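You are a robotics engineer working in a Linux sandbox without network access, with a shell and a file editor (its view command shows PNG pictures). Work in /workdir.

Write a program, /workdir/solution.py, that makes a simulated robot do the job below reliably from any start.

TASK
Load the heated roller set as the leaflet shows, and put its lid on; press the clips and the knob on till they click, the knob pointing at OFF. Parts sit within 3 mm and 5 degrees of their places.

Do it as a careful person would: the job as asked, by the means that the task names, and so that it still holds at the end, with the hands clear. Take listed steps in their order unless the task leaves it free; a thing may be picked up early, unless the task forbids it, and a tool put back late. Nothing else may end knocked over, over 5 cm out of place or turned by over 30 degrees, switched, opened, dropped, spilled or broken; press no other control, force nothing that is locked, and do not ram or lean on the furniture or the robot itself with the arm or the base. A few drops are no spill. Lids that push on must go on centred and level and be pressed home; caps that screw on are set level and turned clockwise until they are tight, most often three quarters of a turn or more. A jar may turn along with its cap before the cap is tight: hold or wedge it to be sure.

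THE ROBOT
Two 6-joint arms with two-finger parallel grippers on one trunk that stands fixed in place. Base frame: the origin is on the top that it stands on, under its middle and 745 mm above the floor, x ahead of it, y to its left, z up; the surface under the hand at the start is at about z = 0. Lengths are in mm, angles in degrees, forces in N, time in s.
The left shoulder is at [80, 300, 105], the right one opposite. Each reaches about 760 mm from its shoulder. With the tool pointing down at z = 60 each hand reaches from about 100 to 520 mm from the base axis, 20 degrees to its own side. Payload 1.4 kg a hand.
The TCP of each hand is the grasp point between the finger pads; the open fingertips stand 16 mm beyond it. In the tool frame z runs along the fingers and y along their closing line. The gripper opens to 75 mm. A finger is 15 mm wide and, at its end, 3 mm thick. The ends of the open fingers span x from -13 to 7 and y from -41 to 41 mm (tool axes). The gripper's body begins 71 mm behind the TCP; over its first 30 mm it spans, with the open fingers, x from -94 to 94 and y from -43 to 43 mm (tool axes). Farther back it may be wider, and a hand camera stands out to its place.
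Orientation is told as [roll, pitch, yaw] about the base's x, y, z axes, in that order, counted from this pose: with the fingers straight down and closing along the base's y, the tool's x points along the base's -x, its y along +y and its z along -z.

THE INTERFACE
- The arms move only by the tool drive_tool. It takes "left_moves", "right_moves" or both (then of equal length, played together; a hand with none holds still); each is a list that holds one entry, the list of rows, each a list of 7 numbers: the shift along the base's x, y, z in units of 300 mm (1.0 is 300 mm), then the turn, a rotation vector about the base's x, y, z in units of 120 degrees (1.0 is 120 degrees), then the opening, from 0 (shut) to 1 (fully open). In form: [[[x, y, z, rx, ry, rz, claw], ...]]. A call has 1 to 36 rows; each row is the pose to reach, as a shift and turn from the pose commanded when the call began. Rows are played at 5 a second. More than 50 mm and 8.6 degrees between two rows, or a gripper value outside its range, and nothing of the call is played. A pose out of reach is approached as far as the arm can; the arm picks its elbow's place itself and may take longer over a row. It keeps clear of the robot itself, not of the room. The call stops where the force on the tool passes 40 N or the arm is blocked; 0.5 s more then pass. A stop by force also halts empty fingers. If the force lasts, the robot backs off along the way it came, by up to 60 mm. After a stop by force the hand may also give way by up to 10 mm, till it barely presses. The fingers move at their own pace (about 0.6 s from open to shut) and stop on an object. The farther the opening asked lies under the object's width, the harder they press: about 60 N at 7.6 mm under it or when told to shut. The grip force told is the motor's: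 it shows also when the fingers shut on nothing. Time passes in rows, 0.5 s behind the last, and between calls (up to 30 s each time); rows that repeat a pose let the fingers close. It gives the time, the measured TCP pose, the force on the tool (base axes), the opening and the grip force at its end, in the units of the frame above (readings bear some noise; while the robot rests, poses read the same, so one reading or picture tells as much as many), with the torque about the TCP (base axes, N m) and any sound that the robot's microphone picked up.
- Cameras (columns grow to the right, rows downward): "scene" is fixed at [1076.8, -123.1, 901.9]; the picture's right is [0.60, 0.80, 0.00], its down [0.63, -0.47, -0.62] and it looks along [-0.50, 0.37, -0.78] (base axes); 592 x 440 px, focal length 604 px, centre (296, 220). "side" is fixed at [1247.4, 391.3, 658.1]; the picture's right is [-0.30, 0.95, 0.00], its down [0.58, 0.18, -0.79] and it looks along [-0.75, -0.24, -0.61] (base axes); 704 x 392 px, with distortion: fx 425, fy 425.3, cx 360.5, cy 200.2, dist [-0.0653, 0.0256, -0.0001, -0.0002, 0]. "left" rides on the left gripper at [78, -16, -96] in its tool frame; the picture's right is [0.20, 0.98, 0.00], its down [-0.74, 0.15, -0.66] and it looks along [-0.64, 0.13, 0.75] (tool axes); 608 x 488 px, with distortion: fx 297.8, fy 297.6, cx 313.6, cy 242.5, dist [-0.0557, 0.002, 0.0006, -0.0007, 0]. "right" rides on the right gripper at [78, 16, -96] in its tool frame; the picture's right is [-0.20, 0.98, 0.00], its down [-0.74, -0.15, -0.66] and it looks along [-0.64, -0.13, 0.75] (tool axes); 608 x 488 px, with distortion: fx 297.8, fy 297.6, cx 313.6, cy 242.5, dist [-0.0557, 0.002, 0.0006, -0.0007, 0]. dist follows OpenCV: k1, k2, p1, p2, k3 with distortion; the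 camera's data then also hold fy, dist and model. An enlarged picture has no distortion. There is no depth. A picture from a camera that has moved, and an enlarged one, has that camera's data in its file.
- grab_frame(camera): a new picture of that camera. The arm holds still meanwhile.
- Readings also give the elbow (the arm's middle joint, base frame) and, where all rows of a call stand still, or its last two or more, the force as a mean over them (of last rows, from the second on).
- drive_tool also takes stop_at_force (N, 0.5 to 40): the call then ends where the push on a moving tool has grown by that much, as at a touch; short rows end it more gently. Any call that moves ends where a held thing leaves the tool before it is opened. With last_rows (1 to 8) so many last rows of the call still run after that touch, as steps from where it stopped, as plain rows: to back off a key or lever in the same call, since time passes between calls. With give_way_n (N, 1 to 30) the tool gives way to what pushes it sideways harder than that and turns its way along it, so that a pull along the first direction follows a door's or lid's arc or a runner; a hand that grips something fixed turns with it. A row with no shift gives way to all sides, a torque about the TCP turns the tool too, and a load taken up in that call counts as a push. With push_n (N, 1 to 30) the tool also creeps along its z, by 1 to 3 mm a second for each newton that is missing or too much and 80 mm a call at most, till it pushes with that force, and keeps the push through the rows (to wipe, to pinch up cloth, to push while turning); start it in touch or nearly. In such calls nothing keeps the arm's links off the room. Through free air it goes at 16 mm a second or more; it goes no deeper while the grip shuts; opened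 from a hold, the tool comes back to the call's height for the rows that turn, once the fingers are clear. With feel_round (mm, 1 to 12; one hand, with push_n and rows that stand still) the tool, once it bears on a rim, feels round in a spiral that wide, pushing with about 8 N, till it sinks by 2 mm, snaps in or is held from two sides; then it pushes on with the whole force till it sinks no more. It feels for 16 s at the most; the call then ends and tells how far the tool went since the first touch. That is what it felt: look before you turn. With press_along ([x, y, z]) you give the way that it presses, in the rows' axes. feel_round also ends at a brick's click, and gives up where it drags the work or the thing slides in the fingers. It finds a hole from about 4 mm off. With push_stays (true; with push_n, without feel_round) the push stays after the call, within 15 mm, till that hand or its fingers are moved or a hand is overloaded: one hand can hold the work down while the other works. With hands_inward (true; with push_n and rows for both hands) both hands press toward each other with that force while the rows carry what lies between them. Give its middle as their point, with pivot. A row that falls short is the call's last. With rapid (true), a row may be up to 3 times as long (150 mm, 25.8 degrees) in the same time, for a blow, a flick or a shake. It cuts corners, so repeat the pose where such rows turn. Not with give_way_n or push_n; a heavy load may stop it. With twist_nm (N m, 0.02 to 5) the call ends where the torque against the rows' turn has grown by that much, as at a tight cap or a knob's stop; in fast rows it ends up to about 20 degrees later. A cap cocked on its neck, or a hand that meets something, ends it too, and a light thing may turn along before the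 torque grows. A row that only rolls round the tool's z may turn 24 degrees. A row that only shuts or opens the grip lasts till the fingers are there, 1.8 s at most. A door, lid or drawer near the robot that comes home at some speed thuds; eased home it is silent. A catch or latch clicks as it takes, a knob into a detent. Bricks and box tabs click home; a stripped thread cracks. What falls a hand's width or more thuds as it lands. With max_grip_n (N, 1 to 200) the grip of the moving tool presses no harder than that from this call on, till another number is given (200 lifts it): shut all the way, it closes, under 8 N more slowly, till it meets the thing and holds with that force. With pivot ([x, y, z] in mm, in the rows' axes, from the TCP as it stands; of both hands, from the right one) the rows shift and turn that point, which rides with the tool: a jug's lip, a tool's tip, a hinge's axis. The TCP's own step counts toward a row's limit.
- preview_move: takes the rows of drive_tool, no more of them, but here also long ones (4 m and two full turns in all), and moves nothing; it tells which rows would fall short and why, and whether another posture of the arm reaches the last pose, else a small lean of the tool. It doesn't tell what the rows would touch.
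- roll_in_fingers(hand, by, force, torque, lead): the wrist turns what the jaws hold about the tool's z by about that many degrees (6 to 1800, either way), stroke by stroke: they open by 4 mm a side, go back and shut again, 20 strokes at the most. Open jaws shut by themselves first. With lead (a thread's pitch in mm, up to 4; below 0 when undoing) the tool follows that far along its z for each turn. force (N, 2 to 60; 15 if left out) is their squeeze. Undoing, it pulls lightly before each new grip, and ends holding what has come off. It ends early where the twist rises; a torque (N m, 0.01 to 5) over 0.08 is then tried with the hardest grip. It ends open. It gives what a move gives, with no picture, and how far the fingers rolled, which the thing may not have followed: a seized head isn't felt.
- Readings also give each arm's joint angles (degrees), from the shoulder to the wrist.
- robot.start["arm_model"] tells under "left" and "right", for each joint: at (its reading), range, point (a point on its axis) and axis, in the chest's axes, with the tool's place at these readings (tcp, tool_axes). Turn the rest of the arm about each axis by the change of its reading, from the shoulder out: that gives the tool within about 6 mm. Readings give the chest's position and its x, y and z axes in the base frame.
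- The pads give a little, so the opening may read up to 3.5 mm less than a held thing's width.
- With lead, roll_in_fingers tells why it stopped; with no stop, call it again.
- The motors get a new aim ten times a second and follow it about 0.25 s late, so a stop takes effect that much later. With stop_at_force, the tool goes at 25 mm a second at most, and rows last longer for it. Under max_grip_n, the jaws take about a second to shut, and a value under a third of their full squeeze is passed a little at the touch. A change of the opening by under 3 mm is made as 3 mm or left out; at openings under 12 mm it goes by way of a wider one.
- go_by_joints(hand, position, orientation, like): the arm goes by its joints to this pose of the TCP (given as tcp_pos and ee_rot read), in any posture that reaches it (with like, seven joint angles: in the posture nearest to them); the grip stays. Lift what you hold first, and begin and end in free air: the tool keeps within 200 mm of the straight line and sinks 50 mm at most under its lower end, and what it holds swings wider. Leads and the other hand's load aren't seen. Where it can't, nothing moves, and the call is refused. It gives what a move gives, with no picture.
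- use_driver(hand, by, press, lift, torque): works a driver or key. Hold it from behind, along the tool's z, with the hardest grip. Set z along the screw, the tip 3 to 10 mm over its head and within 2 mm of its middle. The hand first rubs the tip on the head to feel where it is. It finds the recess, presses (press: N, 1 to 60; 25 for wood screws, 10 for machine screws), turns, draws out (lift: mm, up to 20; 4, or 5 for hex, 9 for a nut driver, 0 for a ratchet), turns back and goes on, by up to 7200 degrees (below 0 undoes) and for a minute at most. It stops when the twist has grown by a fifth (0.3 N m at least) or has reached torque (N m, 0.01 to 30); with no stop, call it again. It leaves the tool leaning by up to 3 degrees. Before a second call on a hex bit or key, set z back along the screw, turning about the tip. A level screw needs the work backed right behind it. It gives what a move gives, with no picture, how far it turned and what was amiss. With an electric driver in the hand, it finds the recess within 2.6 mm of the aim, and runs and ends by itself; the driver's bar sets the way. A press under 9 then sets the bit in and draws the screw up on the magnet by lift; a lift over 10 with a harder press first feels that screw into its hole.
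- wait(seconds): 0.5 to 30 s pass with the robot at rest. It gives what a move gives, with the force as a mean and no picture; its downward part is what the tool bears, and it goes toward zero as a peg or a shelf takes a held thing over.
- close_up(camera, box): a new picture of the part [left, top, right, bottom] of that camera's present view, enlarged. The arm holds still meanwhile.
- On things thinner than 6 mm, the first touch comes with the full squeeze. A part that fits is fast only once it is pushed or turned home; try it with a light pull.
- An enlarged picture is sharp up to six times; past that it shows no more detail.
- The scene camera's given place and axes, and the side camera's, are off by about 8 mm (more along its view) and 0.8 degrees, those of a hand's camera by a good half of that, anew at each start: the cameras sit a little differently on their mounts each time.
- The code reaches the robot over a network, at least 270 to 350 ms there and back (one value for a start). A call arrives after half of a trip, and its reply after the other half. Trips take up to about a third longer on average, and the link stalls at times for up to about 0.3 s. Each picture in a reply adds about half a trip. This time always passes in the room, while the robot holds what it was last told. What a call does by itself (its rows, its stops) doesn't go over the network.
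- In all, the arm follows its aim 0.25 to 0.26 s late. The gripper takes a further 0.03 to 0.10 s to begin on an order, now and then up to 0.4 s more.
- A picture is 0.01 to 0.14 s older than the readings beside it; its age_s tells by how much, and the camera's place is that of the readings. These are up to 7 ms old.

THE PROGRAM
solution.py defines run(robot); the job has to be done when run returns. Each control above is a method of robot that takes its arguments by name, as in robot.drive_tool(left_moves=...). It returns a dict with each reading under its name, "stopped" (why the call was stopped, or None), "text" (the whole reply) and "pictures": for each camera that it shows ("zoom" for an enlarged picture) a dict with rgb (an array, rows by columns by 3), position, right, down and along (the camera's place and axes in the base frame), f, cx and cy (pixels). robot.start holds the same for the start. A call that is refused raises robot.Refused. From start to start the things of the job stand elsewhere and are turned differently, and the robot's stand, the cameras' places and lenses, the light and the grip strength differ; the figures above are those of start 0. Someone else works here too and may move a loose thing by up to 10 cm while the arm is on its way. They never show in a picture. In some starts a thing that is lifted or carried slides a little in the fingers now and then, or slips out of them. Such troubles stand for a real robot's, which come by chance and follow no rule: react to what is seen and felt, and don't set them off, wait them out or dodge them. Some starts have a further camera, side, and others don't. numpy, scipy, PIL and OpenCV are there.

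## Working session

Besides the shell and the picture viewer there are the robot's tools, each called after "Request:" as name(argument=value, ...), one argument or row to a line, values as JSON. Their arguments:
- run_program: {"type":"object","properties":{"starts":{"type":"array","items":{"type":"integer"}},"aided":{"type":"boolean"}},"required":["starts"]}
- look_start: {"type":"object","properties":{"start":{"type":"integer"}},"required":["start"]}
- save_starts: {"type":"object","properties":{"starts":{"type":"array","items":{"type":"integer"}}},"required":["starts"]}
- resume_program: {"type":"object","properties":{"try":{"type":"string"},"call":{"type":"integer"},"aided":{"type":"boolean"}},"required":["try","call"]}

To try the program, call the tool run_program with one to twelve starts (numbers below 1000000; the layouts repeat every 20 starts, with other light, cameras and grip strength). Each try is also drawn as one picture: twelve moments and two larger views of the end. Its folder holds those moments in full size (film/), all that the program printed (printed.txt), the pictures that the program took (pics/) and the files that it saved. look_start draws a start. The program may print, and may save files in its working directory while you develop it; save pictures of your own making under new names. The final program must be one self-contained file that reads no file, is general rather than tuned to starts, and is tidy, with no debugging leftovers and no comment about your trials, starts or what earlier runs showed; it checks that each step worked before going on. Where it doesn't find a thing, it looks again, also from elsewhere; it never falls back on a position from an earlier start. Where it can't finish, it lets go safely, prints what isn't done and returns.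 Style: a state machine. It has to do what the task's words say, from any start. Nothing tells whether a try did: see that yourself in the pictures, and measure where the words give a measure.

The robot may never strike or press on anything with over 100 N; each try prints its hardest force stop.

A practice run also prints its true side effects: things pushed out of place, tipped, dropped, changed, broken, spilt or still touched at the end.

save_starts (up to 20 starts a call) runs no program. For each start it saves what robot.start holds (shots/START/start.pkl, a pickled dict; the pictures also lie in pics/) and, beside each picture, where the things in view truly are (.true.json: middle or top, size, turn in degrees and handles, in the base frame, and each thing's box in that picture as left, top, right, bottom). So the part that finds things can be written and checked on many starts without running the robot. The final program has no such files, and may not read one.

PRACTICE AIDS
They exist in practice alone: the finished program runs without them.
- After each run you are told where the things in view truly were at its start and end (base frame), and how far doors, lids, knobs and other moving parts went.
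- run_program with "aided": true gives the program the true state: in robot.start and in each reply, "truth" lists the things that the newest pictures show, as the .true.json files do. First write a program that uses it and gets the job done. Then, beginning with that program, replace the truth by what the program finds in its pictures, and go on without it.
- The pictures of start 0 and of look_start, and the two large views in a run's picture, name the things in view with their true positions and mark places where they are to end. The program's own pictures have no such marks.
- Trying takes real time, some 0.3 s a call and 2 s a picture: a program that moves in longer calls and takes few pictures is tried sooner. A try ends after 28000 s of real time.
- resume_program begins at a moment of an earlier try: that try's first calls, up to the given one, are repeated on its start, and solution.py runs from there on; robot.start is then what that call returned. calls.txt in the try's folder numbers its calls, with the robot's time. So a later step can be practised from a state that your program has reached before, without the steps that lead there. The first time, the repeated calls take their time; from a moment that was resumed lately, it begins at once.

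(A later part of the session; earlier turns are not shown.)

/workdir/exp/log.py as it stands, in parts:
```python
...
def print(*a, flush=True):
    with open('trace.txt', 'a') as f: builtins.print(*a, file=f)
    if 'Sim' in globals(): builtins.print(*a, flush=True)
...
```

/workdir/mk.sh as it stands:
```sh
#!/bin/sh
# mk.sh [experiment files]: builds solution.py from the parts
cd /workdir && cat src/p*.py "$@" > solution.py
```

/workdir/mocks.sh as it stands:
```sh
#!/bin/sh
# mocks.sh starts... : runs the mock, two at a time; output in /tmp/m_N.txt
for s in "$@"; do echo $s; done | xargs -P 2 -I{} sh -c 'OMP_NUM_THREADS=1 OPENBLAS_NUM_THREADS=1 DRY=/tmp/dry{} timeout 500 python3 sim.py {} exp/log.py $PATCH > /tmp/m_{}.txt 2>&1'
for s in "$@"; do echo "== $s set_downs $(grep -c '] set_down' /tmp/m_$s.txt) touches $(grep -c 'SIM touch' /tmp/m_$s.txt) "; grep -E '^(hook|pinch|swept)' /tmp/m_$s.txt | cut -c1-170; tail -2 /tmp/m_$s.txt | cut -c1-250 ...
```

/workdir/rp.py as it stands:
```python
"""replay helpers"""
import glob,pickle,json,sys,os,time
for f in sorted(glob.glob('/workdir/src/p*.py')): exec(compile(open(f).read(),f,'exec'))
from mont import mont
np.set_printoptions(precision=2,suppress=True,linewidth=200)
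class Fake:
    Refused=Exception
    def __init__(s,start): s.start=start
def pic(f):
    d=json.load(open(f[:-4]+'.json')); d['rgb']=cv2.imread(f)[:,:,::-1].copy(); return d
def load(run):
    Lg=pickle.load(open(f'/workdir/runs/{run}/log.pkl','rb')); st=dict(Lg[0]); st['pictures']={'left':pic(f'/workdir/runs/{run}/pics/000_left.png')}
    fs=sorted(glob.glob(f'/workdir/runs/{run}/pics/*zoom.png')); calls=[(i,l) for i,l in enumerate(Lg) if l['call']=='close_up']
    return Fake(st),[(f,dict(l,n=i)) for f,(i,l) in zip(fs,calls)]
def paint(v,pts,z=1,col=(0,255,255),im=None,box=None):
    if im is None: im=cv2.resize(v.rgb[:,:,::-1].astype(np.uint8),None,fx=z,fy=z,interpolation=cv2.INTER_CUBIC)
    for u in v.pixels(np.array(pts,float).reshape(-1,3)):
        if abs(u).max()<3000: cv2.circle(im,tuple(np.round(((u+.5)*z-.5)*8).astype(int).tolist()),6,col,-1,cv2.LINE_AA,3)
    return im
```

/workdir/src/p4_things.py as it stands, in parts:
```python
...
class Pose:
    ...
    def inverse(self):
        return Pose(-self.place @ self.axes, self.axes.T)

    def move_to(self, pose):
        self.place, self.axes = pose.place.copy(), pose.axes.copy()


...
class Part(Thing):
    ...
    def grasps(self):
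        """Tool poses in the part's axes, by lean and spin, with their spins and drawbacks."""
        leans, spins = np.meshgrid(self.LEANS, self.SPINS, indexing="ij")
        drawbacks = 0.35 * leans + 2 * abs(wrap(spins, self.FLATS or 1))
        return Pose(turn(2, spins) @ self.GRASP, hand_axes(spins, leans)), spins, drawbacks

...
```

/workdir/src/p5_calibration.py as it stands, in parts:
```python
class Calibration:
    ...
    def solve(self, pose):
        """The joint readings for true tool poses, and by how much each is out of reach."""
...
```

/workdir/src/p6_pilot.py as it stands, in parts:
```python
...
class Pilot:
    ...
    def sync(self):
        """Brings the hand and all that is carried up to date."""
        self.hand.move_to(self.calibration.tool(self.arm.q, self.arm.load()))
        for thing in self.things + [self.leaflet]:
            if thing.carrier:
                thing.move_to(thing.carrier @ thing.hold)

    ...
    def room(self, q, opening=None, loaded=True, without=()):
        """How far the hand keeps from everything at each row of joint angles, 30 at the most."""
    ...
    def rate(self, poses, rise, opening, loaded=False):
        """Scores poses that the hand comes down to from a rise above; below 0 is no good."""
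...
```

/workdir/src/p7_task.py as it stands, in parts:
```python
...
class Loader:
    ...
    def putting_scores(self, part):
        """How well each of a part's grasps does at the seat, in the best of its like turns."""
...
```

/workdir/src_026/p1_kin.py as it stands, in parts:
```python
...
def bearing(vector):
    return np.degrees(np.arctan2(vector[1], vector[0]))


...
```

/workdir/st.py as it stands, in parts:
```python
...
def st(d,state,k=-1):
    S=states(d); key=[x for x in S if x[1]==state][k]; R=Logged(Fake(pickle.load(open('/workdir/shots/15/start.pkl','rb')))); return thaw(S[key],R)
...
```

```bash
cd /workdir && cat src/p4*.py
```

```text
MAT = 9.0


class Pose:
    """A place and axes, or a batch of them."""

    def __init__(self, place=0 * Z, axes=np.eye(3)):
        self.place, self.axes = np.array(place, float), np.array(axes, float)

    def local(self, points):
        return (points - self.place) @ self.axes

    def world(self, points):
        return self.place + (self.axes @ np.asarray(points, float)[..., None])[..., 0]

    def __matmul__(self, other):
        return Pose(self.world(other.place), self.axes @ other.axes)

    def __add__(self, shift):
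        return Pose(self.place + shift, self.axes)

    def __getitem__(self, index):
        return Pose(self.place[index], self.axes[index])

    def inverse(self):
        return Pose(-self.place @ self.axes, self.axes.T)

    def move_to(self, pose):
        self.place, self.axes = pose.place.copy(), pose.axes.copy()


class Thing(Pose):
    """A rigid thing: its pose, its solids and the edges by which it is seen."""

    colour = None

    def __init__(self, solids):
        super().__init__()
        self.solids = np.array(solids)
        self.carrier = self.hold = None

    def edges(self, eye):
        """The edges seen from an eye, all in the thing's own axes."""
        raise NotImplementedError

    def attach(self, carrier):
        """From now on the thing moves with the carrier, or with nothing."""
        self.carrier, self.hold = carrier, carrier and carrier.inverse() @ self

    def world_edges(self, view):
        edges = self.edges(self.local(view.place))
        edges[:, :9] = (edges[:, :9].reshape(-1, 3, 3) @ self.axes.T).reshape(-1, 9)
        edges[:, :3] += self.place
        return edges

    def seen_edges(self, view, things):
        edges = self.world_edges(view)
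        return edges[self.in_sight(edges[:, :3], view, things)]

    def in_sight(self, points, view, things):
        seen = view.shows(points)
        for other in things:
            if other is not self and other.colour != TINT and seen.any():
                seen[seen] = ~shaded(other.local(points[seen]), other.local(view.place),
                                     other.solids, 0.8)
        return seen

    def distances(self, points):
        return distances(self.local(points), self.solids)

    @cached_property
    def bounds(self):
        """The lowest and the highest corner of a box round the solids."""
        middles, halves = self.solids[:, :3], self.solids[:, 3:6]
        return np.array([(middles - halves).min(0), (middles + halves).max(0)])

    @cached_property
    def skin(self):
        """Points spread over the solids' surfaces."""
        points = []
        for solid in self.solids:
            counts = np.clip(solid[3:6] // 6 + 2, 3, 9).astype(int)
            grid = np.array(list(product(*(np.linspace(-1, 1, count) for count in counts))))
            grid = grid[abs(grid).max(1) == 1]
            if solid[6]:
                grid[:, :2] /= np.maximum(norm(grid[:, :2]), 1)[:, None]
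            points.append(solid[:3] + grid * solid[3:6])
        return np.vstack(points)


class Heater(Thing):
    """Its origin is on the table under its middle; x runs from the rail to the far posts."""

    DECK, POST_TOP = 51.2, 96.0
    POSTS = np.array([[[-40 + 52 * i, 52 * (size - 1), 51.2] for i in range(4)]
                      for size in range(3)])
    POST_RADII, RING_RADII = (8, 6.5, 5), (19.9, 17, 13.9)
    SLOTS = np.array([[-118, y, 51.2] for y in (-72, -38, -4, 30)])
    SPINDLE, LID_SEAT = np.array([-118, 72, 52.5]), np.array([38, 0, 51.2])

    def __init__(self):
        super().__init__(
            [box((-155, 155), (-95, 95), (MAT, 51)), cylinder(*self.SPINDLE[:2], 3, (51, 64)),
             box((-120.5, -115.5), (-89, 47), (51, 69))]
            + [box((-126, -110), (y - 3.5, y + 3.5), (51, 72)) for y in range(-89, 48, 34)]
            + [box((x - 1, x + 1), (-86, 86), (51, 57.5)) for x in (-73, 149)]
            + [box((-74, 150), (y - 1, y + 1), (51, 57.5)) for y in (-85.3, 85.3)]
            + [cylinder(x, y, self.POST_RADII[size], (51, self.POST_TOP - 1))
               for size in range(3) for x, y, _ in self.POSTS[size]])

    def edges(self, eye):
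        edges = [rim(self.SPINDLE, 8, 16, DARK, eye, 1),
                 rim(self.SPINDLE - 1.3 * Z, 8, 16, DARK, eye, -1)]
        for size, row in enumerate(self.POSTS):
            radius = self.POST_RADII[size]
            for post in row:
                edges += [circle(post, self.RING_RADII[size], 24, size),
                          flanks(post + 8 * Z, radius, 33, 4, ANY, eye)]
        edges = np.vstack(edges)
        near = norm(eye - edges[:, :3]) < min(450, 5 * (eye[2] - self.DECK))
        return edges[near & ~shaded(edges[:, :3], eye, self.solids, -0.5)]


class Part(Thing):
    """A loose thing that goes on the heater; its origin is the middle of its foot.

    SYMMETRY: the turn that leaves it alike. FLATS: the turn from one flat to the next, if any.
    TWIST: how far it may turn in the fingers.
    GRASP, LEANS, SPINS: where the TCP takes it, and from which ways.
    HOVER, ENTRY: the heights over its seat at which it is clear, and meets what guides it.
    STOPS: the heights between those two at which the way down is checked.
    DEPTHS: the heights over its seat between which it is taken down to be let go.
    ENGAGED: the height under which its seat keeps it upright.
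    RELEASE: how far the fingers then open. LEVER: the mm that a degree of turn counts for.
    """

    colour, weight = DARK, 0.0
    SYMMETRY, FLATS, TWIST, LEVER, CLICKS = 360, None, 0.8, 0.35, False
    RANGE, CELL, TURN_STEP, STOPS = 420, 4, 30, ()
    RESTING = np.array([5, 5, 1, 0.4, 0.4, 10])

    @property
    def middle(self):
        return self.world(self.bounds.mean(0))

    def grasps(self):
        """Tool poses in the part's axes, by lean and spin, with their spins and drawbacks."""
        leans, spins = np.meshgrid(self.LEANS, self.SPINS, indexing="ij")
        drawbacks = 0.35 * leans + 2 * abs(wrap(spins, self.FLATS or 1))
        return Pose(turn(2, spins) @ self.GRASP, hand_axes(spins, leans)), spins, drawbacks

    def squeeze(self, hand):
        """The hand has shut on the part, which centres it and turns its flats to the pads."""
        self.attach(hand)
        if self.FLATS:
            skew = wrap(bearing(self.hold.axes[1]) - 90, self.FLATS)
            self.hold.axes = self.hold.axes @ turn(2, skew)
        self.hold.place[1] -= self.hold.world(self.GRASP[2] * Z)[1]

    def stands_out(self, edges, view, things):
        """Which edges are in sight and not seen against a part of the same colour."""
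        seen = self.in_sight(edges[:, :3], view, things)
        beyond = edges[:, :3] + 2 * (edges[:, :3] - view.place)
        for other in things:
            if other is not self and other.colour == self.colour:
                seen &= ~shaded(other.local(edges[:, :3]), other.local(beyond), other.solids, 1.5)
        return seen

    def fit(self, views, things, spread=None, frame=np.eye(3), reach=5.0):
        """Moves the part to where its edges show in some views, if they do.

        The spread tells how far it may be off along and about the frame's axes.
        Gives the share of the edges in sight that fit, and how well it is in sight.
        """
        before, middle = self + 0, self.middle
        basis = np.kron(np.eye(2), frame) * (self.RESTING if spread is None else spread)
        state, fitting, in_sight = np.zeros(6), 0, 0
        for share in (1, 0.5, 0.25, 0):
            sightings, fitting, in_sight = [], 0, 0
            for view in views:
                edges = self.world_edges(view)
                seen = self.stands_out(edges, view, things)
                limit = max(share * reach * view.focal / max(norm(middle - view.place), 40), 2.5)
                sightings.append(Sighting(view, self, edges[seen], limit))
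                in_sight += seen.sum() / np.clip(len(edges), 30, 60)
            sought = sum(sighting.sought for sighting in sightings)
            if sought < 12 or sum(len(sighting.points) for sighting in sightings) < 8:
                break
            for _ in range(3):
                miss, twists, weights = map(np.concatenate, zip(
                    *(sighting.misses(middle) for sighting in sightings)))
                rows = twists @ basis
                state = np.linalg.solve(np.eye(6) + rows.T * weights @ rows,
                                        rows.T * weights @ (rows @ state - miss))
                shift, swing = np.split(basis @ state, 2)
                self.place = middle + shift + spin(swing) @ (before.place - middle)
                self.axes = spin(swing) @ before.axes
            fitting = (abs(miss) < 0.7 + 0.4 * norm(twists[:, :3])).sum() / sought
        if fitting < 0.55 or state @ state > 25:
            self.move_to(before)
            return min(fitting, 0.5), in_sight
        return fitting, in_sight

    def hunt(self, view, middle, half, cell, step):
        """Sets the part on its best-showing pose in a square of places; gives its score."""
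        span = np.arange(-half, half + 0.01, cell)
        shifts = np.array(list(product(span, span, [0])))
        swings = wrap(np.arange(0, self.SYMMETRY, step), self.SYMMETRY)
        best = (-1, None)
        for heading in bearing(self.axes[:, 0]) + swings:
            self.move_to(Pose(middle, turn(2, heading)))
            scores = view.votes(self.world_edges(view), shifts, 0.8 * cell)
            if scores.max() > best[0]:
                best = (scores.max(), self + shifts[scores.argmax()])
        self.move_to(best[1])
        return best[0]

    def refine(self, view, middle):
        """Hunts more finely, close to a place."""
        cell = 0.375 * self.CELL
        return self.hunt(view, middle, 3 * cell, cell, min(self.TURN_STEP, 30) / 2.5)


class Roller(Part):
    SYMMETRY, HEIGHT = 10, 62.0
    GRASP, LEANS, SPINS = np.array([0, 0, 52]), range(20, 73, 4), range(0, 360, 10)
    HOVER, ENTRY, ENGAGED, DEPTHS, RELEASE = 54, 45, 39, (16, 30), 10

    def __init__(self, size):
        self.colour, self.radius = size, 16.5 - 3 * size
        self.width = 2 * self.radius
        self.name = ("large", "medium", "small")[size] + " roller"
        super().__init__([cylinder(0, 0, self.radius, (0, self.HEIGHT))])

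    def edges(self, eye):
        top = self.HEIGHT * Z
        edges = [rim(top, self.radius, 24, self.colour, eye, 1),
                 flanks(9 * Z, self.radius - 1.2, 42, 9, self.colour, eye)]
        if not isinstance(self.carrier, Heater):
            edges.append(rim(0 * Z, self.radius, 24, self.colour, eye, -1))
        if eye[2] - self.HEIGHT > 0.35 * norm(eye[:2]):
            edges.append(circle(top, 3.1, 8, BRIGHT))
        return np.vstack(edges)


class Clip(Part):
    """Its jaws face each other along x; the slot between them runs along y."""

    name, width = "clip", 24.0
    SYMMETRY, FLATS, CLICKS = 180, 180, True
    GRASP, LEANS = np.array([-4, 0, 33]), range(16, 61, 4)
    SPINS = [end + skew for end in (0, 180) for skew in (-22, -11, 0, 11, 22)]
    HOVER, ENTRY, ENGAGED, DEPTHS, RELEASE = 30, 21, 14.3, (6, 12), 3
    PRESS = Pose([-3, 0, 40], hand_axes(0, 13))
    JAW = [(3.2, 17.5), (3.2, 4), (5, 0), (10.4, 0), (10.4, 9), (8.5, 17), (8.25, 36), (6, 36),
           (2, 22.4)]
    PROFILE = np.vstack([JAW, np.flip(JAW, 0) * [-1, 1]])
    SECTION = cv2.fillPoly(np.zeros((400, 400), np.uint8), [np.int32(4 * PROFILE + [200, 128])], 1)

    def __init__(self):
        super().__init__([box((-10, 10), (-12, 12), (0, 14)),
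                          box((-8.4, 8.4), (-12, 12), (14, 36))])

    def edges(self, eye):
        """The edges beside which the eye sees past the clip."""
        edges = prism(self.PROFILE, 12, 2.2, DARK, eye)
        across = np.cross(edges[:, :3] - eye, edges[:, 3:6])
        across *= (np.sign((across * edges[:, 6:9]).sum(1)) / (norm(across) + 1e-9))[:, None]
        sights = edges[:, :3] + 1.5 * across - eye
        shares = 1 + np.arange(-40, 41, 1.5) / norm(sights)[:, None]
        x, y, z = np.moveaxis(eye + shares[..., None] * sights[:, None], -1, 0)
        inside = self.SECTION[tuple(np.int32(np.clip([4 * z + 128, 4 * x + 200], 0, 399)))]
        return edges[~(inside * (abs(y) < 12)).any(1)]


class Knob(Part):
    """Its pointer lies along x."""

    name, width = "knob", 26.5
    HEIGHT, RADIUS, TWIST, CLICKS, TURN_STEP = 17.1, 13.6, 4, True, 360
    GRASP, LEANS, SPINS = np.array([-2, 0, 20]), (12, 16), range(0, 360, 10)
    HOVER, ENTRY, ENGAGED, DEPTHS, RELEASE = 21, 11.5, 8.5, (1, 1), 8
    PRESS = Pose([-2, 0, 20], hand_axes(0, 13))

    def __init__(self):
        super().__init__([cylinder(0, 0, self.RADIUS, (0, self.HEIGHT))])

    def edges(self, eye):
        top = self.HEIGHT * Z
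        return np.vstack(
            [rim(top, self.RADIUS - 0.6, 28, DARK, eye, 1),
             rim(0 * Z, self.RADIUS - 0.35, 28, DARK, eye, -1),
             flanks(Z, self.RADIUS, self.HEIGHT - 2, 4, DARK, eye),
             segment(top + [1.3, -1, 0], top + [1.3, 1, 0], -X, 2, BRIGHT)]
            + [segment(top + [2, 1.3 * side, 0], top + [12, 1.3 * side, 0], side * Y, 8, BRIGHT)
               for side in (-1, 1)])


class Lid(Part):
    """A clear box, long along x, with a handle of a stem and a head on its top."""

    name, width, colour, weight = "lid", 26.5, TINT, 1.5
    SYMMETRY, TWIST, LEVER, CELL, TURN_STEP = 180, 1.5, 1.6, 8, 6
    GRASP, LEANS, SPINS = np.array([0, 0, 94]), range(36, 61, 4), range(0, 360, 5)
    HOVER, STOPS, ENTRY, DEPTHS, RELEASE = 76, (48, 17), 7.5, (-2, -2), 16
    TOP, NECK, HEAD, RANGE, RESTING = 72.0, 92.0, 96.0, 560, np.array([6, 6, 2, 0.7, 0.7, 4])
    PARKING = np.array([241, 124, MAT])
    BODY_SHAPE = rounded((97.4, 71.7), [(0, 9.4), (65.8, 9.4), (70.9, 8.2), (72.1, 4.5)])
    HEAD_SHAPE = rounded((0, 0), [(87.8, 11), (90.8, 13.6), (95.2, 13.6), (95.8, 11)])

    def __init__(self):
        super().__init__([box((-107, 107), (-81, 81), (0, self.TOP)),
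                          cylinder(0, 0, 11, (self.TOP, 90)), cylinder(0, 0, 14, (90, self.HEAD))])

    @cached_property
    def skin(self):
        """The box is open below."""
        points = super().skin
        return points[(abs(points) > [100, 75, 70]).any(1)]

    def edges(self, eye):
        head = outline(self.HEAD_SHAPE, 2.5, TINT, eye)
        pieces = [outline(self.BODY_SHAPE, 8, TINT, eye), head[head[:, 8] > -0.5],
                  flanks((self.TOP + 3) * Z, 10.6, 11, 6, TINT, eye)]
        hiding = self.solids[1:], self.solids[:1], self.solids[::2]
        return np.vstack([edges[~shaded(edges[:, :3], eye, solids, 0.3)]
                          for edges, solids in zip(pieces, hiding)])
```

```bash
cd /workdir && cat exp/log.py && cat sim.py && cat st.py
```

```text
import pickle, time, traceback, io, os, glob
np.set_printoptions(precision=1, suppress=True, linewidth=200, legacy='1.25')
RESUME = None
import builtins
def print(*a, flush=True):
    with open('trace.txt', 'a') as f: builtins.print(*a, file=f)
    if 'Sim' in globals(): builtins.print(*a, flush=True)
class Logged:
    def __init__(s, robot, first=0):
        s.r = robot; s.start = robot.start; s.Refused = robot.Refused; s.time = 0; s.states = {}
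        s.log = [dict(call='none')] * first + [dict({k: v for k, v in robot.start.items() if k != 'pictures'}, call='start')]
    def __getattr__(s, name):
        def call(**k):
            r = getattr(s.r, name)(**k)
            d = {a: b for a, b in r.items() if a != 'pictures'}; d['call'] = name; d['args'] = k
            s.log.append(d); s.time = r.get('time', s.time)
            if r.get('stopped'): print('STOPPED', len(s.log) - 1, r['stopped'])
            if r.get('heard'): print('SOUND', len(s.log) - 1, r['heard'])
            return r
        return call
    def save(s): pickle.dump(s.log, open('log.pkl', 'wb')); pickle.dump(s.states, open('states.pkl', 'wb'))
class Pick(pickle.Pickler):
    def persistent_id(s, o):
        if isinstance(o, Logged): return 'robot'
        if isinstance(o, type) and globals().get(o.__name__) is o and o.__module__ == Loader.__module__: return o.__name__
def freeze(o):
    b = io.BytesIO(); Pick(b).dump(o); return b.getvalue()
def thaw(b, robot):
    u = pickle.Unpickler(io.BytesIO(b)); u.persistent_load = lambda k: robot if k == 'robot' else globals()[k]; return u.load()
QUIET = ('grasp', 'release', 'insert', 'approach')
def traced(robot, cls):
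    import inspect
    for name in [n for n, f in vars(cls).items() if n in STATES]:
        def wrapped(self, f=getattr(cls, name), name=name):
            k = len(robot.log) - 1; robot.states[k, name] = freeze(self)
            print('[%d %.0fs] %s' % (k, robot.time, name), flush=True); return f(self)
        wrapped.__name__ = name; setattr(cls, name, wrapped)
STATES = 'find_heater calibrate search choose pull_heater stretch hook approach grasp set_down carry align insert release verify recover press check_lid withdraw put_down'.split()
TROUBLES = []
_int = Interrupted.__init__
def init_(self, why): TROUBLES.append(why[:44]); _int(self, why)
Interrupted.__init__ = init_
_attempt = Loader.attempt
def attempt(self, state):
    def inner():
        try: return state()
        except Interrupted: raise
        except Exception as e: TROUBLES.append('EXC ' + repr(e)[:60]); print(traceback.format_exc()); raise
    inner.__name__ = state.__name__
    return _attempt(self, inner)
Loader.attempt = attempt
_fit = Part.fit
def fit(self, view, *a, **k):
    b = self.place.copy(); r = _fit(self, view, *a, **k)
    if self.carrier or (r[0] < .6 and r[1] > .35 and self in a[0]): print('    fit', self.name, self.place, '%.2f %.2f' % r, 'moved', self.place - b)
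    return r
Part.fit = fit
_look = Pilot.look
def look(self):
    v = _look(self); print('  look #%d' % (len(self.robot.log) - 1), 'due' * int(v.heater_due), 'seen' * int(v.heater_seen), *map(float, v.report), 'at', self.hand.place, 'lean %.0f' % np.degrees(np.arccos(-self.hand.axes[2, 2])), 'heading %.0f' % bearing(self.hand.axes[:, 2]))
    self.robot.log[-1].update(q=v.q, load=v.load, width=v.width, x=self.calibration.x.copy(), cov=self.calibration.cov.astype(np.float32), things=[(type(t).__name__, getattr(t, 'colour', 0), t.place.copy(), t.axes.copy(), type(t.carrier).__name__) for t in self.things])
    return v
Pilot.look = look
def truth(robot, word, low=-99):
    for d in robot.log[::-1]:
        if 'truth' in d: return [(t['centre'], t['yaw'], t['tilt']) for t in d['truth'] if word in t['name'] and t['centre'][2] > low]
def script(loader, state): loader.run(getattr(loader, state))
def run(robot):
    try:
        if RESUME:
            name, call, state = RESUME; first = pickle.load(open('/workdir/shots/%s/start.pkl' % 15, 'rb'))
            robot = Logged(robot, call); robot.start = dict(first, **{k: v for k, v in robot.start.items() if k != 'pictures'})
            loader = thaw(pickle.load(open('/workdir/runs/%s/states.pkl' % name, 'rb'))[call, state], robot); traced(robot, Loader)
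            script(loader, state)
        else:
            robot = Logged(robot); traced(robot, Loader); loader = Loader(robot); loader.run(loader.find_heater); TROUBLES.append('left %d' % len(loader.jobs))
    except Exception: print(traceback.format_exc()); builtins.print(traceback.format_exc()[-300:])
    finally: robot.save(); builtins.print('t', robot.time, 'troubles', TROUBLES)
"""rough offline mock: python3 sim.py START [exp files]"""
from rp import *
COL=[(120,70,170),(235,100,140),(50,170,165)]
DRY=os.environ.get('DRY','/tmp/dry')
class Refused(Exception): pass
class Sim:
    Refused=Refused
    def __init__(s,n):
        s.start=pickle.load(open(f'/workdir/shots/{n}/start.pkl','rb')); s.rng=np.random.default_rng(n); s.t=0; s.pics=0; s.calls=0
        s.arm=Arm(s); s.kin=s.arm.kin; s.q=s.arm.q.copy(); s.aim=s.q.copy(); s.cmd=Pose(*s.kin.pose(s.q)); s.width=75.
        s.H=Heater(); s.C=Calibration(s.kin,s.start,s.H); sd=np.sqrt(np.diag(s.C.cov)); sd[24:30]=0; s.C.x=s.C.x+0.7*sd*s.rng.normal(size=36)
        T=[t for f in glob.glob(f'/workdir/shots/{n}/pics/*.true.json') for t in json.load(open(f))['things']]
        h=[t for t in T if 'heater' in t['name']][0]; s.C.x[33:]=[*h['centre'][:2],wrap(h['yaw']-180)]; s.H.move_to(Pose([*h['centre'][:2],0],turn(2,wrap(h['yaw']-180))))
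        s.parts=[]; s.H.place[0]+=float(os.environ.get('DX',0)); s.C.x[33]=s.H.place[0]
        def add(p,x,y,a=0): p.move_to(s.H@Pose([x,y,MAT],turn(2,a))); s.parts.append(p)
        for i in range(3):
            for j in range(4): add(Roller((i+j)%3),-205-66*i,-58+66*j)
        for i in range(4): add(Clip(),-60+60*i,145,(-5,6,-8,5)[i])
        add(Knob(),-125,145,-40)
        if 'Lid' in globals(): add(Lid(),275,40,90)
        s.hand=Hand(); s.held=None; s.fixed=False; s.push=0; s.sound=''; s.worst=99
    def true(s):
        s.load=s.kin.weight(s.q)-Arm.STIFFNESS*(s.aim-s.q); s.hand.move_to(s.C.tool(s.q,s.load))
        if s.held and s.fixed:
            d=(s.hand@s.held.hold).place-s.held.place; d[2]=0
            if isinstance(s.held,Roller):
                for t in [s.H]+[t for t in s.parts if t.place[2]>45]: t.place=t.place+d
                s.C.x[33:35]+=d[:2]
        elif s.held: s.held.move_to(s.hand@s.held.hold)
    def step(s,aim,lag=True):
        s.aim,aim=aim,aim-s.push-(Arm.LAG_ROWS*(aim-s.aim) if lag else 0); g=Arm.FRICTION_PER_LOAD*abs(s.kin.weight(s.q)); q=np.clip(s.q,aim-Arm.FRICTION[0]-g,aim+Arm.FRICTION[1]+g)
        s.q=q+(abs(q-s.q)>.03)*np.minimum(Arm.SCATTER*.5,abs(q-s.q))*s.rng.normal(size=6); s.true()
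        if isinstance(s.held,Roller):
            lid=s.parts[-1]; r=s.held; pts=r.world(np.vstack([circle(z*Z,r.radius,36,0)[:,:3] for z in np.arange(0,62,1.)]))
            moved=0*Z; now=r.place.copy(); way=(now-getattr(s,'last',now))*[1,1,0]; s.last=now
            for _ in range(60):
                l=lid.local(pts); d=distances(l,lid.solids[1:]); k=d.argmin()
                if d[k]>-.1: break
                n=-(lid.axes@(l[k]*[1,1,0])); n/=norm(n); w=way/(norm(way)+1e-9)
                ang=np.clip(wrap(bearing(w)-bearing(n)),-22,22); step=.4*turn(2,ang)@n; lid.place=lid.place+step; moved=moved+step
            if norm(moved): print('   SIM pushed lid',moved,'to',s.H.local(lid.place),'at roller z %.1f'%r.local(pts[k])[2])
            d=distances(lid.local(pts),lid.solids[:1]).min()
            if d<0: print('   SIM touch roller on lid top',round(d,1))
        sp=s.hand.spheres(s.width); P=s.hand.world(sp[:,:3])
        for t in [s.H]+s.parts:
            if t is not s.held:
                d=(t.distances(P)-sp[:,3]).min()
                if d<-1 and d<s.worst-1: print('   SIM touch',getattr(t,'name','heater'),t.place,round(d,1),'call',s.calls); s.worst=d
    def rep(s):
        s.calls+=1; d={k:v for k,v in s.start.items() if k!='pictures'}; p,R=s.kin.pose(s.q); s.worst=99
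        d.update({'left_tcp_pos':list(np.round(p,1)),'left_joint angles':list(np.round(np.insert(s.q,2,0),1)),'time':s.t,'text':'','heard':s.sound,'left_gripper_width':s.width,'stopped':None}); s.sound=''; return d
    def grip(s,w):
        if s.held and w>s.width+1:
            p=s.held; s.held=None; l=s.H.local(p.place); seats=np.vstack([Heater.POSTS.reshape(-1,3),Heater.SLOTS,Heater.SPINDLE,[38,0,51]]); k=norm((seats-l)[:,:2]).argmin()
            print('   SIM released',p.name,'off',l-seats[k],'tilt %.1f'%np.degrees(np.arccos(p.axes[2,2])),'yaw %.1f'%bearing(s.H.axes.T@p.axes[:,0]),'t %.0f'%s.t)
            if isinstance(p,Lid) and l[2]<70 and norm((seats[-1]-l)[:2])<20: p.move_to(s.H@Pose([*l[:2],51.2 if abs(seats[-1]-l)[:2].max()<3.2 else 57.5],s.H.axes.T@turn(2,bearing(p.axes[:,0]))))
            elif norm((seats[k]-l)[:2])<4 and not isinstance(p,Lid): p.move_to(s.H@Pose(seats[k]))
            else: p.move_to(Pose(p.place*[1,1,0]+((113.2 if l[2]>104 else 96) if isinstance(p,Lid) and l[2]>80 else MAT)*Z,turn(2,bearing(p.axes[:,0]))))
        if not s.held and w<s.width:
            for p in s.parts:
                if p.distances(s.hand.world([[0,0,k] for k in (0,5,10,15)])).min()<0 and w<p.width:
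                    s.held=p; s.fixed=p.place[2]>45 and not isinstance(p,Lid); p.attach(s.hand); y=p.hold.world([0,0,p.GRASP[2]])[1]; p.hold.place[1]-=y; print('   SIM grasp',p.name,s.H.local(p.place),'side %.1f'%y,'lean %.0f'%np.degrees(np.arccos(-s.hand.axes[2,2])),'heading %.0f'%bearing(s.hand.axes[:,2]))
        s.width=max(w,s.held.width-1.5 if s.held else 0)
    def drive_tool(s,left_moves,**k):
        r=np.array(left_moves[0]); assert 1<=len(r)<=36; pr=np.zeros(7); c0=s.cmd
        for w in r:
            assert norm(w[:3]-pr[:3])*300<=50 and norm(spin_of(spin(w[3:6]*120)@spin(pr[3:6]*120).T))<=8.6 and 0<=w[6]<=1; pr=w
            s.cmd=Pose(c0.place+w[:3]*300,spin(w[3:6]*120)@c0.axes); s.grip(w[6]*75); s.step(s.kin.solve(s.cmd.place,s.cmd.axes)[0])
        s.t+=len(r)*.2+.85; return s.rep()
    def go_by_joints(s,hand,position,orientation,**k):
        s.cmd=Pose(position,Rotation.from_euler('xyz',orientation,degrees=True).as_matrix()@turn(1,180)); s.step(s.kin.solve(s.cmd.place,s.cmd.axes)[0],False); s.t+=1.5; return s.rep()
    def grab_frame(s,camera): return s.rep()
    def wait(s,seconds): s.t+=seconds; return s.rep()
    def close_up(s,camera,box):
        s.true(); s.pics+=1; s.t+=.5; K=2
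        F,CX,CY=(262.7,313.9,242.3) if box[2]-box[0]>600 else (lambda z:(297.8*z,(313.6-box[0])*z,(242.5-box[1])*z))(608/(box[2]-box[0]))
        v=View(dict(rgb=np.zeros((486*K,608*K,3)),f=F*K,cx=CX*K,cy=CY*K),s.q,s.load,s.width); s.C.place_view(v); im=np.full((486*K,608*K,3),(130,133,140),np.uint8)
        def hull(P,c):
            P=np.array(P,float).reshape(-1,3); z=(P-v.place)@v.axes[:,2]
            if z.max()<12: return
            if z.min()<10:
                a,b=P[z>=10],P[z<10]; za,zb=z[z>=10],z[z<10]; P=np.vstack([a,(a[:,None]+(b-a[:,None])*((za[:,None]-10)/(za[:,None]-zb))[...,None]).reshape(-1,3)])
            cv2.fillConvexPoly(im,cv2.convexHull(np.int32(np.round(v.pixels(P)*4))),tuple(int(x) for x in c),shift=2)
        def cyl(t,c,r,z0,z1,col): hull(t.world(np.vstack([circle(np.array([c[0],c[1],z]),r,40,0)[:,:3] for z in (z0,z1)])),col)
        def bx(t,x,y,z,col): hull(t.world(np.array(list(product(x,y,z)))),col)
        bx(s.H,(-155,155),(-95,95),(9,51),(225,220,205)); bx(s.H,(-70,146),(-83,83),(51,51),(160,162,170)); cyl(s.H,Heater.SPINDLE,8.3,51.4,51.4,(90,90,95)); items=[]
        for size in range(3):
            for p in Heater.POSTS[size]:
                cyl(s.H,p,Heater.RING_RADII[size],51.2,51.2,COL[size])
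                if not any(norm(t.place-s.H.world(p))<1 for t in s.parts): items.append((s.H.world(p),lambda p=p,size=size:cyl(s.H,p,Heater.POST_RADII[size],51,95,(190,185,180))))
        def draw(t):
            if isinstance(t,Roller):
                c=np.array(COL[t.colour]); cyl(t,(0,0),t.radius,0,4,c*.7); cyl(t,(0,0),t.radius-1.2,4,58,c*.7); cyl(t,(0,0),t.radius,58,62,c*.7)
                if t.local(v.place)[2]>62: cyl(t,(0,0),t.radius,62,62,c); cyl(t,(0,0),3,62,62,(250,250,250))
            elif isinstance(t,Clip):
                for k in (-1,1):
                    for pc in ([(5,0),(10.4,0),(10.4,9),(8.5,17),(3.2,17),(3.2,4)],[(8.5,17),(8.25,36),(6,36),(2,22.4),(2,17.5)],[(-2,17.5),(2,17.5),(2,22.4),(-2,22.4)]): hull(t.world([[x*k,y,z] for x,z in pc for y in (-12,12)]),(30,30,32))
            elif isinstance(t,Knob): cyl(t,(0,0),13.2,0,16.8,(60,60,62)); bx(t,(1.3,13),(-1.3,1.3),(16.8,16.8),(230,230,230))
            else:
                old=im.copy(); hull(t.world(t.BODY_SHAPE),(150,110,190)); im[:]=cv2.addWeighted(old,.6,im,.4,0); cyl(t,(0,0),10.4,72,90,(90,50,130)); hull(t.world(t.HEAD_SHAPE),(110,65,160))
        items+=[(t.place,lambda t=t:draw(t)) for t in s.parts]
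        for _,f in sorted(items,key=lambda i:-norm((i[0]-v.place)[:2])): f()
        for o in s.hand.outlines(s.width): hull(o,(45,43,42))
        im=cv2.resize(im,(608,486),interpolation=cv2.INTER_AREA); im=np.clip(im+s.rng.normal(0,2,im.shape),0,255).astype(np.uint8); cv2.imwrite(DRY+'/%03d.png'%s.pics,im[:,:,::-1])
        p,R=s.kin.pose(s.q); A=R@s.C.mount_axes; s.calls+=1
        return dict(stopped=None,text='',pictures=dict(zoom=dict(rgb=im,f=F,cx=CX,cy=CY,position=list(p+R@s.C.mount_place),right=A[:,0],down=A[:,1],along=A[:,2])))
_follow=Arm.follow
def follow(self,path,push=0*Z,learn=False):
    s=getattr(self.robot,'r',self.robot)
    if push[2]<-20: s.sound='snap'
    keep=self.payload; self.payload=0; r=_follow(self,path,0*Z,learn); self.payload=keep; return r
Arm.follow=follow
if __name__=='__main__':
    os.makedirs(DRY,exist_ok=True); sim=Sim(int(sys.argv[1]))
    for f in sys.argv[2:]: exec(compile(open(f).read(),f,'exec'))
    _look2=Pilot.look
    def look2(self):
        v=_look2(self); a=[t for t in self.things if isinstance(t,Lid)]
        if a and os.environ.get('SKIP'): print('      lid error before look (heater frame)',self.heater.local(a[0].place)-sim.H.local(sim.parts[-1].place))
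        return v
    Pilot.look=look2
    if os.environ.get('SKIP'):
        n=int(os.environ['SKIP']); _init=Loader.calibrate
        def init(self):
            _init(self); done=self.jobs[:n]; del self.jobs[:n]
            for j in done:
                p=j.make(); p.move_to(self.heater@j.seat); p.attach(self.heater); self.things.append(p)
                t=[t for t in sim.parts if t.name==j.name and t.place[2]<20][0]; t.move_to(sim.H@j.seat)
            return self.search
        Loader.calibrate=init
    os.chdir(DRY); t0=time.process_time(); run(sim); print('sim time %.0f pics %d calls %d cpu %.0f'%(sim.t,sim.pics,sim.calls,time.process_time()-t0))
"""load a pickled Loader: st(path, state, k=-1)"""
from rv import *
exec(open('/workdir/exp/log.py').read().split("QUIET =")[0])
def states(d): return pickle.load(open(d+'/states.pkl','rb'))
def st(d,state,k=-1):
    S=states(d); key=[x for x in S if x[1]==state][k]; R=Logged(Fake(pickle.load(open('/workdir/shots/15/start.pkl','rb')))); return thaw(S[key],R)
del print
```

```bash
cd /workdir && ./mk.sh && time ./mocks.sh 9 11
```

```text
== 9 set_downs 14 touches 9 
pinch 771.4699081457896 [274.2  40.1   9.4] 70 -25 11 [ 4.6 71.9 23.5 16.4 58.9 -9.5] -12.291263494252874 135.80680204672007
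hook [-35.2  93.9   0. ] 12 16 18 6 [ 16.2  69.3  39.2  -9.9  84.9 -72.1] 8.67753643525769
hooked [0.3 0.1 0.4]
swept [-0.   0.4  0.3]
pinch 732.894533107461 [244.8 128.5   9.3] 76 -5 11 [ 2.3 63.3 43.5 -3.6 81.4  0.3] 16.35243920606308 0.0
pinch 732.5533920656737 [244.6 128.6   9.3] 76 -5 11 [ 2.3 63.2 43.6 -3.5 81.4  0.3] 16.41795302909749 0.0
pinch 733.049964996011 [245.1 128.6   9.2] 76 -5 11 [ 2.3 63.5 43.2 -3.3 81.4  0.3] 16.48123237349212 0.0
pinched [0.1 0.2 0.4]
t 827.0500000000008 troubles ['there is no room to set the lid down', 'there is no room to set the lid down', 'there is no room to set the lid down', 'there is no room to set the lid down', 'there is no room to set the lid down', 'there is no room to
sim time 827 pics 127 calls 445 cpu 54
== 11 set_downs 14 touches 19 
pinch 780.113245190941 [274.4  39.9   9.5] 66 0 11 [10.  70.7 22.  20.6 90.2  1.2] -15.41416951969044 140.04800415304663
hook [-33.8  94.6   0. ] 18 16 18 6 [ 13.9  69.4  35.2  -2.2  77.6 -81.5] 8.942414635215666
hooked [ 0.1 -0.3 -0.5]
swept [-0.9 -0.2 -2.4]
pinch 745.9531479872124 [247.8 127.7   9.3] 78 -5 11 [ 2.3 67.4 35.8 -1.9 84.1 -0.1] 12.181071276386092 2.933068835269552
pinch 745.8880386899523 [247.6 127.8   9.4] 78 -5 11 [ 2.3 67.4 35.7 -1.7 84.2 -0.1] 12.252255105696037 3.0299824908749136
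pinch 746.478205646621 [248.2 127.9   9. ] 78 -5 11 [ 2.3 67.7 35.1 -1.5 84.2 -0.1] 11.931941735157096 3.507986787184077
pinched [ 0.2  0.4 -0.6]
t 883.7500000000005 troubles ['there is no room to set the lid down', 'there is no room to set the lid down', 'there is no room to set the lid down', 'there is no room to set the lid down', 'there is no room to set the lid down', 'there is no room to
sim time 884 pics 137 calls 481 cpu 59
real	1m1.234s
user	1m53.218s
sys	0m0.756s
```

```bash
cd /workdir && grep -n -A28 '] stretch' /tmp/m_9.txt | cut -c1-200 | head -60; grep 'SIM touch' /tmp/m_9.txt /tmp/m_11.txt | head -30
```

```text
490:[396 717s] stretch
491-  look #398 due seen 160.0 1.0 0.2 at [574.5 274.6 203.1] lean 44 heading -15
492-pinch 732.5533920656737 [244.6 128.6   9.3] 76 -5 11 [ 2.3 63.2 43.6 -3.5 81.4  0.3] 16.41795302909749 0.0
493-  look #400   9.0 0.0 0.0 at [681.1 256.9 178.5] lean 56 heading -9
494-pinch 733.049964996011 [245.1 128.6   9.2] 76 -5 11 [ 2.3 63.5 43.2 -3.3 81.4  0.3] 16.48123237349212 0.0
495-pinched [0.1 0.2 0.4]
496-[402 730s] grasp
497-   SIM grasp lid [245.3 128.5   9. ] side 0.3 lean 75 heading -9
498-[404 734s] carry
499-[404 734s] set_down
500-set_down: there is no room to set the lid down
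501-[404 734s] recover
502-[405 737s] carry
503-[405 737s] set_down
504-set_down: there is no room to set the lid down
505-[405 737s] recover
506-[406 739s] carry
507-[406 739s] set_down
508-set_down: there is no room to set the lid down
509-[406 739s] recover
510-[407 741s] carry
511-[407 741s] set_down
512-set_down: there is no room to set the lid down
513-[407 741s] recover
514-[408 743s] carry
515-[408 743s] set_down
516-set_down: there is no room to set the lid down
517-[408 743s] recover
518-[409 745s] carry
/tmp/m_9.txt:   SIM touch roller on lid top -0.9
/tmp/m_9.txt:   SIM touch clip [424.8  58.1  51.2] -1.3 call 271
/tmp/m_9.txt:   SIM touch clip [424.8  58.1  51.2] -1.7 call 282
/tmp/m_9.txt:   SIM touch clip [425.4  92.1  51.2] -1.2 call 300
/tmp/m_9.txt:   SIM touch clip [425.4  92.1  51.2] -1.5 call 311
/tmp/m_9.txt:   SIM touch lid [790.9 251.7   9. ] -32.3 call 441
/tmp/m_9.txt:   SIM touch lid [790.9 251.7   9. ] -32.3 call 442
/tmp/m_9.txt:   SIM touch lid [790.9 251.7   9. ] -33.8 call 443
/tmp/m_9.txt:   SIM touch lid [790.9 251.7   9. ] -35.8 call 443
/tmp/m_11.txt:   SIM touch roller on lid top -0.8
/tmp/m_11.txt:   SIM touch clip [431.6  64.2  51.2] -2.2 call 305
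/tmp/m_11.txt:   SIM touch heater [552. 132.   0.] -1.8 call 470
/tmp/m_11.txt:   SIM touch heater [552. 132.   0.] -1.5 call 471
/tmp/m_11.txt:   SIM touch heater [552. 132.   0.] -3.2 call 471
/tmp/m_11.txt:   SIM touch heater [552. 132.   0.] -2.9 call 472
/tmp/m_11.txt:   SIM touch heater [552. 132.   0.] -2.8 call 473
/tmp/m_11.txt:   SIM touch heater [552. 132.   0.] -4.0 call 473
/tmp/m_11.txt:   SIM touch heater [552. 132.   0.] -3.4 call 474
/tmp/m_11.txt:   SIM touch heater [552. 132.   0.] -3.3 call 475
/tmp/m_11.txt:   SIM touch heater [552. 132.   0.] -3.3 call 476
/tmp/m_11.txt:   SIM touch heater [552. 132.   0.] -3.3 call 477
/tmp/m_11.txt:   SIM touch lid [804.6 250.1   9. ] -31.1 call 477
/tmp/m_11.txt:   SIM touch heater [552. 132.   0.] -3.3 call 478
/tmp/m_11.txt:   SIM touch lid [804.6 250.1   9. ] -31.2 call 478
/tmp/m_11.txt:   SIM touch heater [552. 132.   0.] -3.3 call 479
/tmp/m_11.txt:   SIM touch lid [804.6 250.1   9. ] -32.3 call 479
/tmp/m_11.txt:   SIM touch lid [804.6 250.1   9. ] -33.4 call 479
/tmp/m_11.txt:   SIM touch lid [804.6 250.1   9. ] -35.9 call 479
```

```bash
cd /workdir && cat > k10.py <<'E'
from st import *
np.set_printoptions(precision=1,suppress=True,linewidth=200)
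L=st(sys.argv[1],'set_down',int(sys.argv[2])); p=L.pilot; part=L.part; p.sync()
rests=L.rests(); poses=rests@part.hold.inverse()+14*Z
print(part.name,part.hold.place, 'rest', rests.place, 'tool', poses.place, 'heading', bearing(poses.axes[...,2]) if 0 else [bearing(a[:,2]) for a in poses.axes])
for up in (0,30):
    q,short=p.calibration.solve(poses+up*Z); print(q,short,p.room(q,part.width+16,True),p.room(q,part.width+16,False))
print(p.rate(poses,30,part.width+16,loaded=True))
E
python3 k10.py /tmp/dry9 1; python3 k10.py /tmp/dry11 1; cat src/p1*.py | sed -n 60,131p
```

```text
lid [89.4  0.4 29. ] rest [[581.8 120.9 113.2]
 [581.8 120.9 113.2]] tool [[577.2 121.6 221.1]
 [586.5 120.1 221.1]] heading [-8.798528742172419, 171.2014712578276]
[[  22.3   13.3   96.8   -5.2  100.7    6. ]
 [  16.5   68.5   23.7   83.    80.1 -113. ]] [  0.  356.2] [  21.  -100.9] [  30.  -100.9]
[[  22.3   13.1   90.3    1.5  100.6    6. ]
 [  16.5   66.5   23.7   83.    80.1 -113. ]] [  0.  367.6] [ 30.  -83.2] [ 30.  -83.2]
[  50.3 -100. ]
lid [89.2  0.2 25.6] rest [[590.1 124.8 113.2]
 [590.1 124.8 113.2]] tool [[594.7 124.  219.9]
 [585.5 125.5 219.9]] heading [171.2319165101388, -8.76808348986119]
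[[  16.    69.1   22.    83.    83.3 -113. ]
 [  21.6   13.6   97.4   -8.   103.     4.5]] [364.6   0. ] [-118.6   21. ] [-118.6   30. ]
[[  16.    67.1   22.    83.    83.3 -113. ]
 [  21.6   13.    91.2   -1.3  102.9    4.5]] [375.4   0. ] [-83.3  30. ] [-83.3  30. ]
[-100.    50.2]
    def __init__(self, start):
        model = start["arm_model"]["left"]
        at = np.array(model["at"])[self.USED]
        chest = np.array(start["chest position"])
        points = np.array(model["point"])[self.USED] + chest
        self.limits = np.array(model["range"])[self.USED] + [3, -3]
        self.base = points[0] * [1, 1, 0]
        flat = (points - self.base) @ turn(2, -at[0])
        self.shoulder = flat[1] * [1, 0, 1]
        upper, fore, wrist = np.diff(flat[1:5], axis=0)
        self.bend = bearing(fore[[2, 0]]) - at[1] - at[2]
        along = turn(1, at[1:4].sum())[:, 2]
        self.links = np.array([norm(upper), norm(fore), wrist @ along])
        pivot = self.base + turn(2, -at[0]) @ (flat[3] + self.links[2] * along)
        self.tool = np.array(model["tool_axes"]) @ (np.array(model["tcp"]) + chest - pivot)
        self.limits[2, 0] = 5 - self.bend

    def chain(self, q):
        """The six joints' points and axes, and the tool's place and axes."""
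        yaw = turn(2, -q[..., 0])
        pitch = np.cumsum(q[..., 1:4], -1) + [0, self.bend, 0]
        steps = self.links[:, None] * turn(1, pitch)[..., 2]
        flat = np.concatenate([0 * steps[..., :1, :], np.cumsum(steps, -2)], -2) + self.shoulder
        joints = self.base + flat @ np.swapaxes(yaw, -1, -2)
        wrist = yaw @ turn(1, pitch[..., 2])
        axes = wrist @ turn(0, 90 - q[..., 4]) @ turn(2, -q[..., 5])
        side = yaw[..., 1]
        lines = np.stack([-yaw[..., 2], side, side, side, -wrist[..., 0], -axes[..., 2]], -2)
        points = joints[..., [0, 0, 1, 2, 3, 3], :]
        points[..., 0, :] = self.base
        return points, lines, joints[..., 3, :] + axes @ self.tool, axes

    def pose(self, q):
        return self.chain(q)[2:]

    def jacobian(self, q, point=None):
        """Shift of a point on the tool, and the tool's turn, for a degree of each joint."""
        points, lines, place, _ = self.chain(q)
        point = place if point is None else point
        return np.vstack([np.radians(np.cross(lines, point - points)).T, lines.T])

    def weight(self, q):
        """The torque of the arm's own weight about each joint, in N m."""
        points, lines, _, axes = self.chain(q)
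        middles = np.stack([points[..., 1:3, :].mean(-2), points[..., 2:4, :].mean(-2),
                            points[..., 4, :], points[..., 4, :] + 40 * axes[..., 2]], -2)
        arms = middles[..., None, :, :] - points[..., :, None, :]
        levers = (np.cross(arms, -Z) * lines[..., :, None, :]).sum(-1)
        carried = np.arange(4) >= np.array([0, 0, 1, 2, 3, 3])[:, None]
        return 0.00981 * (levers * carried) @ self.MASSES

    def solve(self, place, axes, margin=0):
        """Joint angles for tool poses, and by how much (mm or degrees) each is out of reach."""
        pivot = place - axes @ self.tool - self.base
        yaw = -np.degrees(np.arctan2(pivot[..., 1], pivot[..., 0]))
        m = turn(2, yaw) @ axes
        pitch = np.degrees(np.arctan2(m[..., 0, 2], m[..., 2, 2]))
        pitch = wrap(pitch - 150) + 150
        upper, fore, wrist = self.links
        out = norm(pivot[..., :2]) - self.shoulder[0] - wrist * np.sin(np.radians(pitch))
        up = pivot[..., 2] - self.shoulder[2] - wrist * np.cos(np.radians(pitch))
        span = np.hypot(out, up)
        elbow = np.arccos(np.clip((span ** 2 - upper ** 2 - fore ** 2) / (2 * upper * fore), -1, 1))
        elbow = np.maximum(elbow, np.radians(self.limits[2, 0] + self.bend + margin))
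        reached = np.array([fore * np.sin(elbow), upper + fore * np.cos(elbow)])
        shoulder = np.degrees(np.arctan2(out, up) - np.arctan2(*reached))
        elbow = np.degrees(elbow) - self.bend
        q = np.stack([yaw, shoulder, elbow, pitch - shoulder - elbow,
                      90 + np.degrees(np.arcsin(np.clip(m[..., 1, 2], -1, 1))),
                      -np.degrees(np.arctan2(m[..., 1, 0], m[..., 1, 1]))], -1)
        kept = np.clip(q, *self.limits.T)
        return kept, abs(span - np.hypot(*reached)) + abs(q - kept).max(-1)
```

```bash
cd /workdir && cat >> k10.py <<'E'
putting=L.putting_scores(part); g,spins,dr=part.grasps()
print('putting ok leans/spins'); 
for i,l in enumerate(part.LEANS): print(l,[(s,round(v)) for s,v in zip(part.SPINS,putting[i]) if v>-20 and s<180])
i=p.rate(poses,30,part.width+16,loaded=True).argmax(); part.move_to(rests[i])
t=p.rate(part@g,38,part.width+16)
for i,l in enumerate(part.LEANS): print(l,[(s%180,round(v)) for s,v in zip(part.SPINS,t[i]) if v>0])
E
python3 k10.py /tmp/dry9 1 | tail -16; diff src_026/p4_things.py src/p4_things.py;  diff src_026/p6_pilot.py src/p6_pilot.py
```

```text
[  50.3 -100. ]
putting ok leans/spins
36 []
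40 []
44 []
48 [(150, 46), (155, 47), (160, 48), (165, 48), (170, 48), (175, 46)]
52 [(0, 51), (5, 50), (10, 47), (135, 46), (140, 49), (145, 51), (150, 51), (155, 51), (160, 52), (165, 52), (170, 52), (175, 51)]
56 [(0, 51), (5, 50), (10, 47), (15, 43), (20, 37), (125, 45), (130, 47), (135, 46), (140, 45), (145, 45), (150, 48), (155, 51), (160, 52), (165, 52), (170, 52), (175, 51)]
60 [(0, 47), (5, 47), (10, 44), (15, 40), (20, 37), (25, 33), (120, 47), (125, 47), (130, 44), (135, 43), (140, 42), (145, 42), (150, 45), (155, 47), (160, 47), (165, 47), (170, 47), (175, 47)]
36 []
40 []
44 []
48 []
52 [(55, 45), (60, 47), (65, 49), (70, 50), (75, 50), (80, 49), (85, 47), (90, 45)]
56 [(40, 43), (45, 47), (50, 50), (55, 51), (60, 51), (65, 51), (70, 52), (75, 52), (80, 52), (85, 51), (90, 51), (95, 50), (100, 47), (105, 43)]
60 [(35, 46), (40, 50), (45, 50), (50, 50), (55, 51), (60, 51), (65, 51), (70, 52), (75, 52), (80, 51), (85, 51), (90, 51), (95, 50), (100, 50), (105, 50), (110, 46)]
308,310c308,311
<     TOP, HEAD, RANGE, RESTING = 72.0, 96.0, 560, np.array([6, 6, 2, 0.7, 0.7, 4])
<     BODY_SHAPE = rounded((97.6, 71.1), [(0, 9.4), (65.8, 9.4), (68.9, 8.6), (71.2, 6.3), (72, 3.2)])
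<     HEAD_SHAPE = rounded((0, 0), [(87.5, 11), (90.5, 13.6), (94.5, 13.6), (96, 12)])
---
>     TOP, NECK, HEAD, RANGE, RESTING = 72.0, 92.0, 96.0, 560, np.array([6, 6, 2, 0.7, 0.7, 4])
>     PARKING = np.array([241, 124, MAT])
>     BODY_SHAPE = rounded((97.4, 71.7), [(0, 9.4), (65.8, 9.4), (70.9, 8.2), (72.1, 4.5)])
>     HEAD_SHAPE = rounded((0, 0), [(87.8, 11), (90.8, 13.6), (95.2, 13.6), (95.8, 11)])
325c326
<                   flanks((self.TOP + 3) * Z, 10.4, 11, 6, TINT, eye)]
---
>                   flanks((self.TOP + 3) * Z, 10.6, 11, 6, TINT, eye)]
127c127
<     def room(self, q, opening=None, loaded=True):
---
>     def room(self, q, opening=None, loaded=True, without=()):
135c135
<             if thing.carrier is not self.hand:
---
>             if thing.carrier is not self.hand and thing not in without:
216c216
<     def settle(self, pose, point=0 * Z, within=0.6, tries=5, lever=0.35):
---
>     def settle(self, pose, point=0 * Z, within=0.6, tries=5, lever=0.35, height=0.35):
221c221
<         care = np.array([1, 1, 0.35, 0.35, 0.35, lever])
---
>         care = np.array([1, 1, height, 0.35, 0.35, lever])
```

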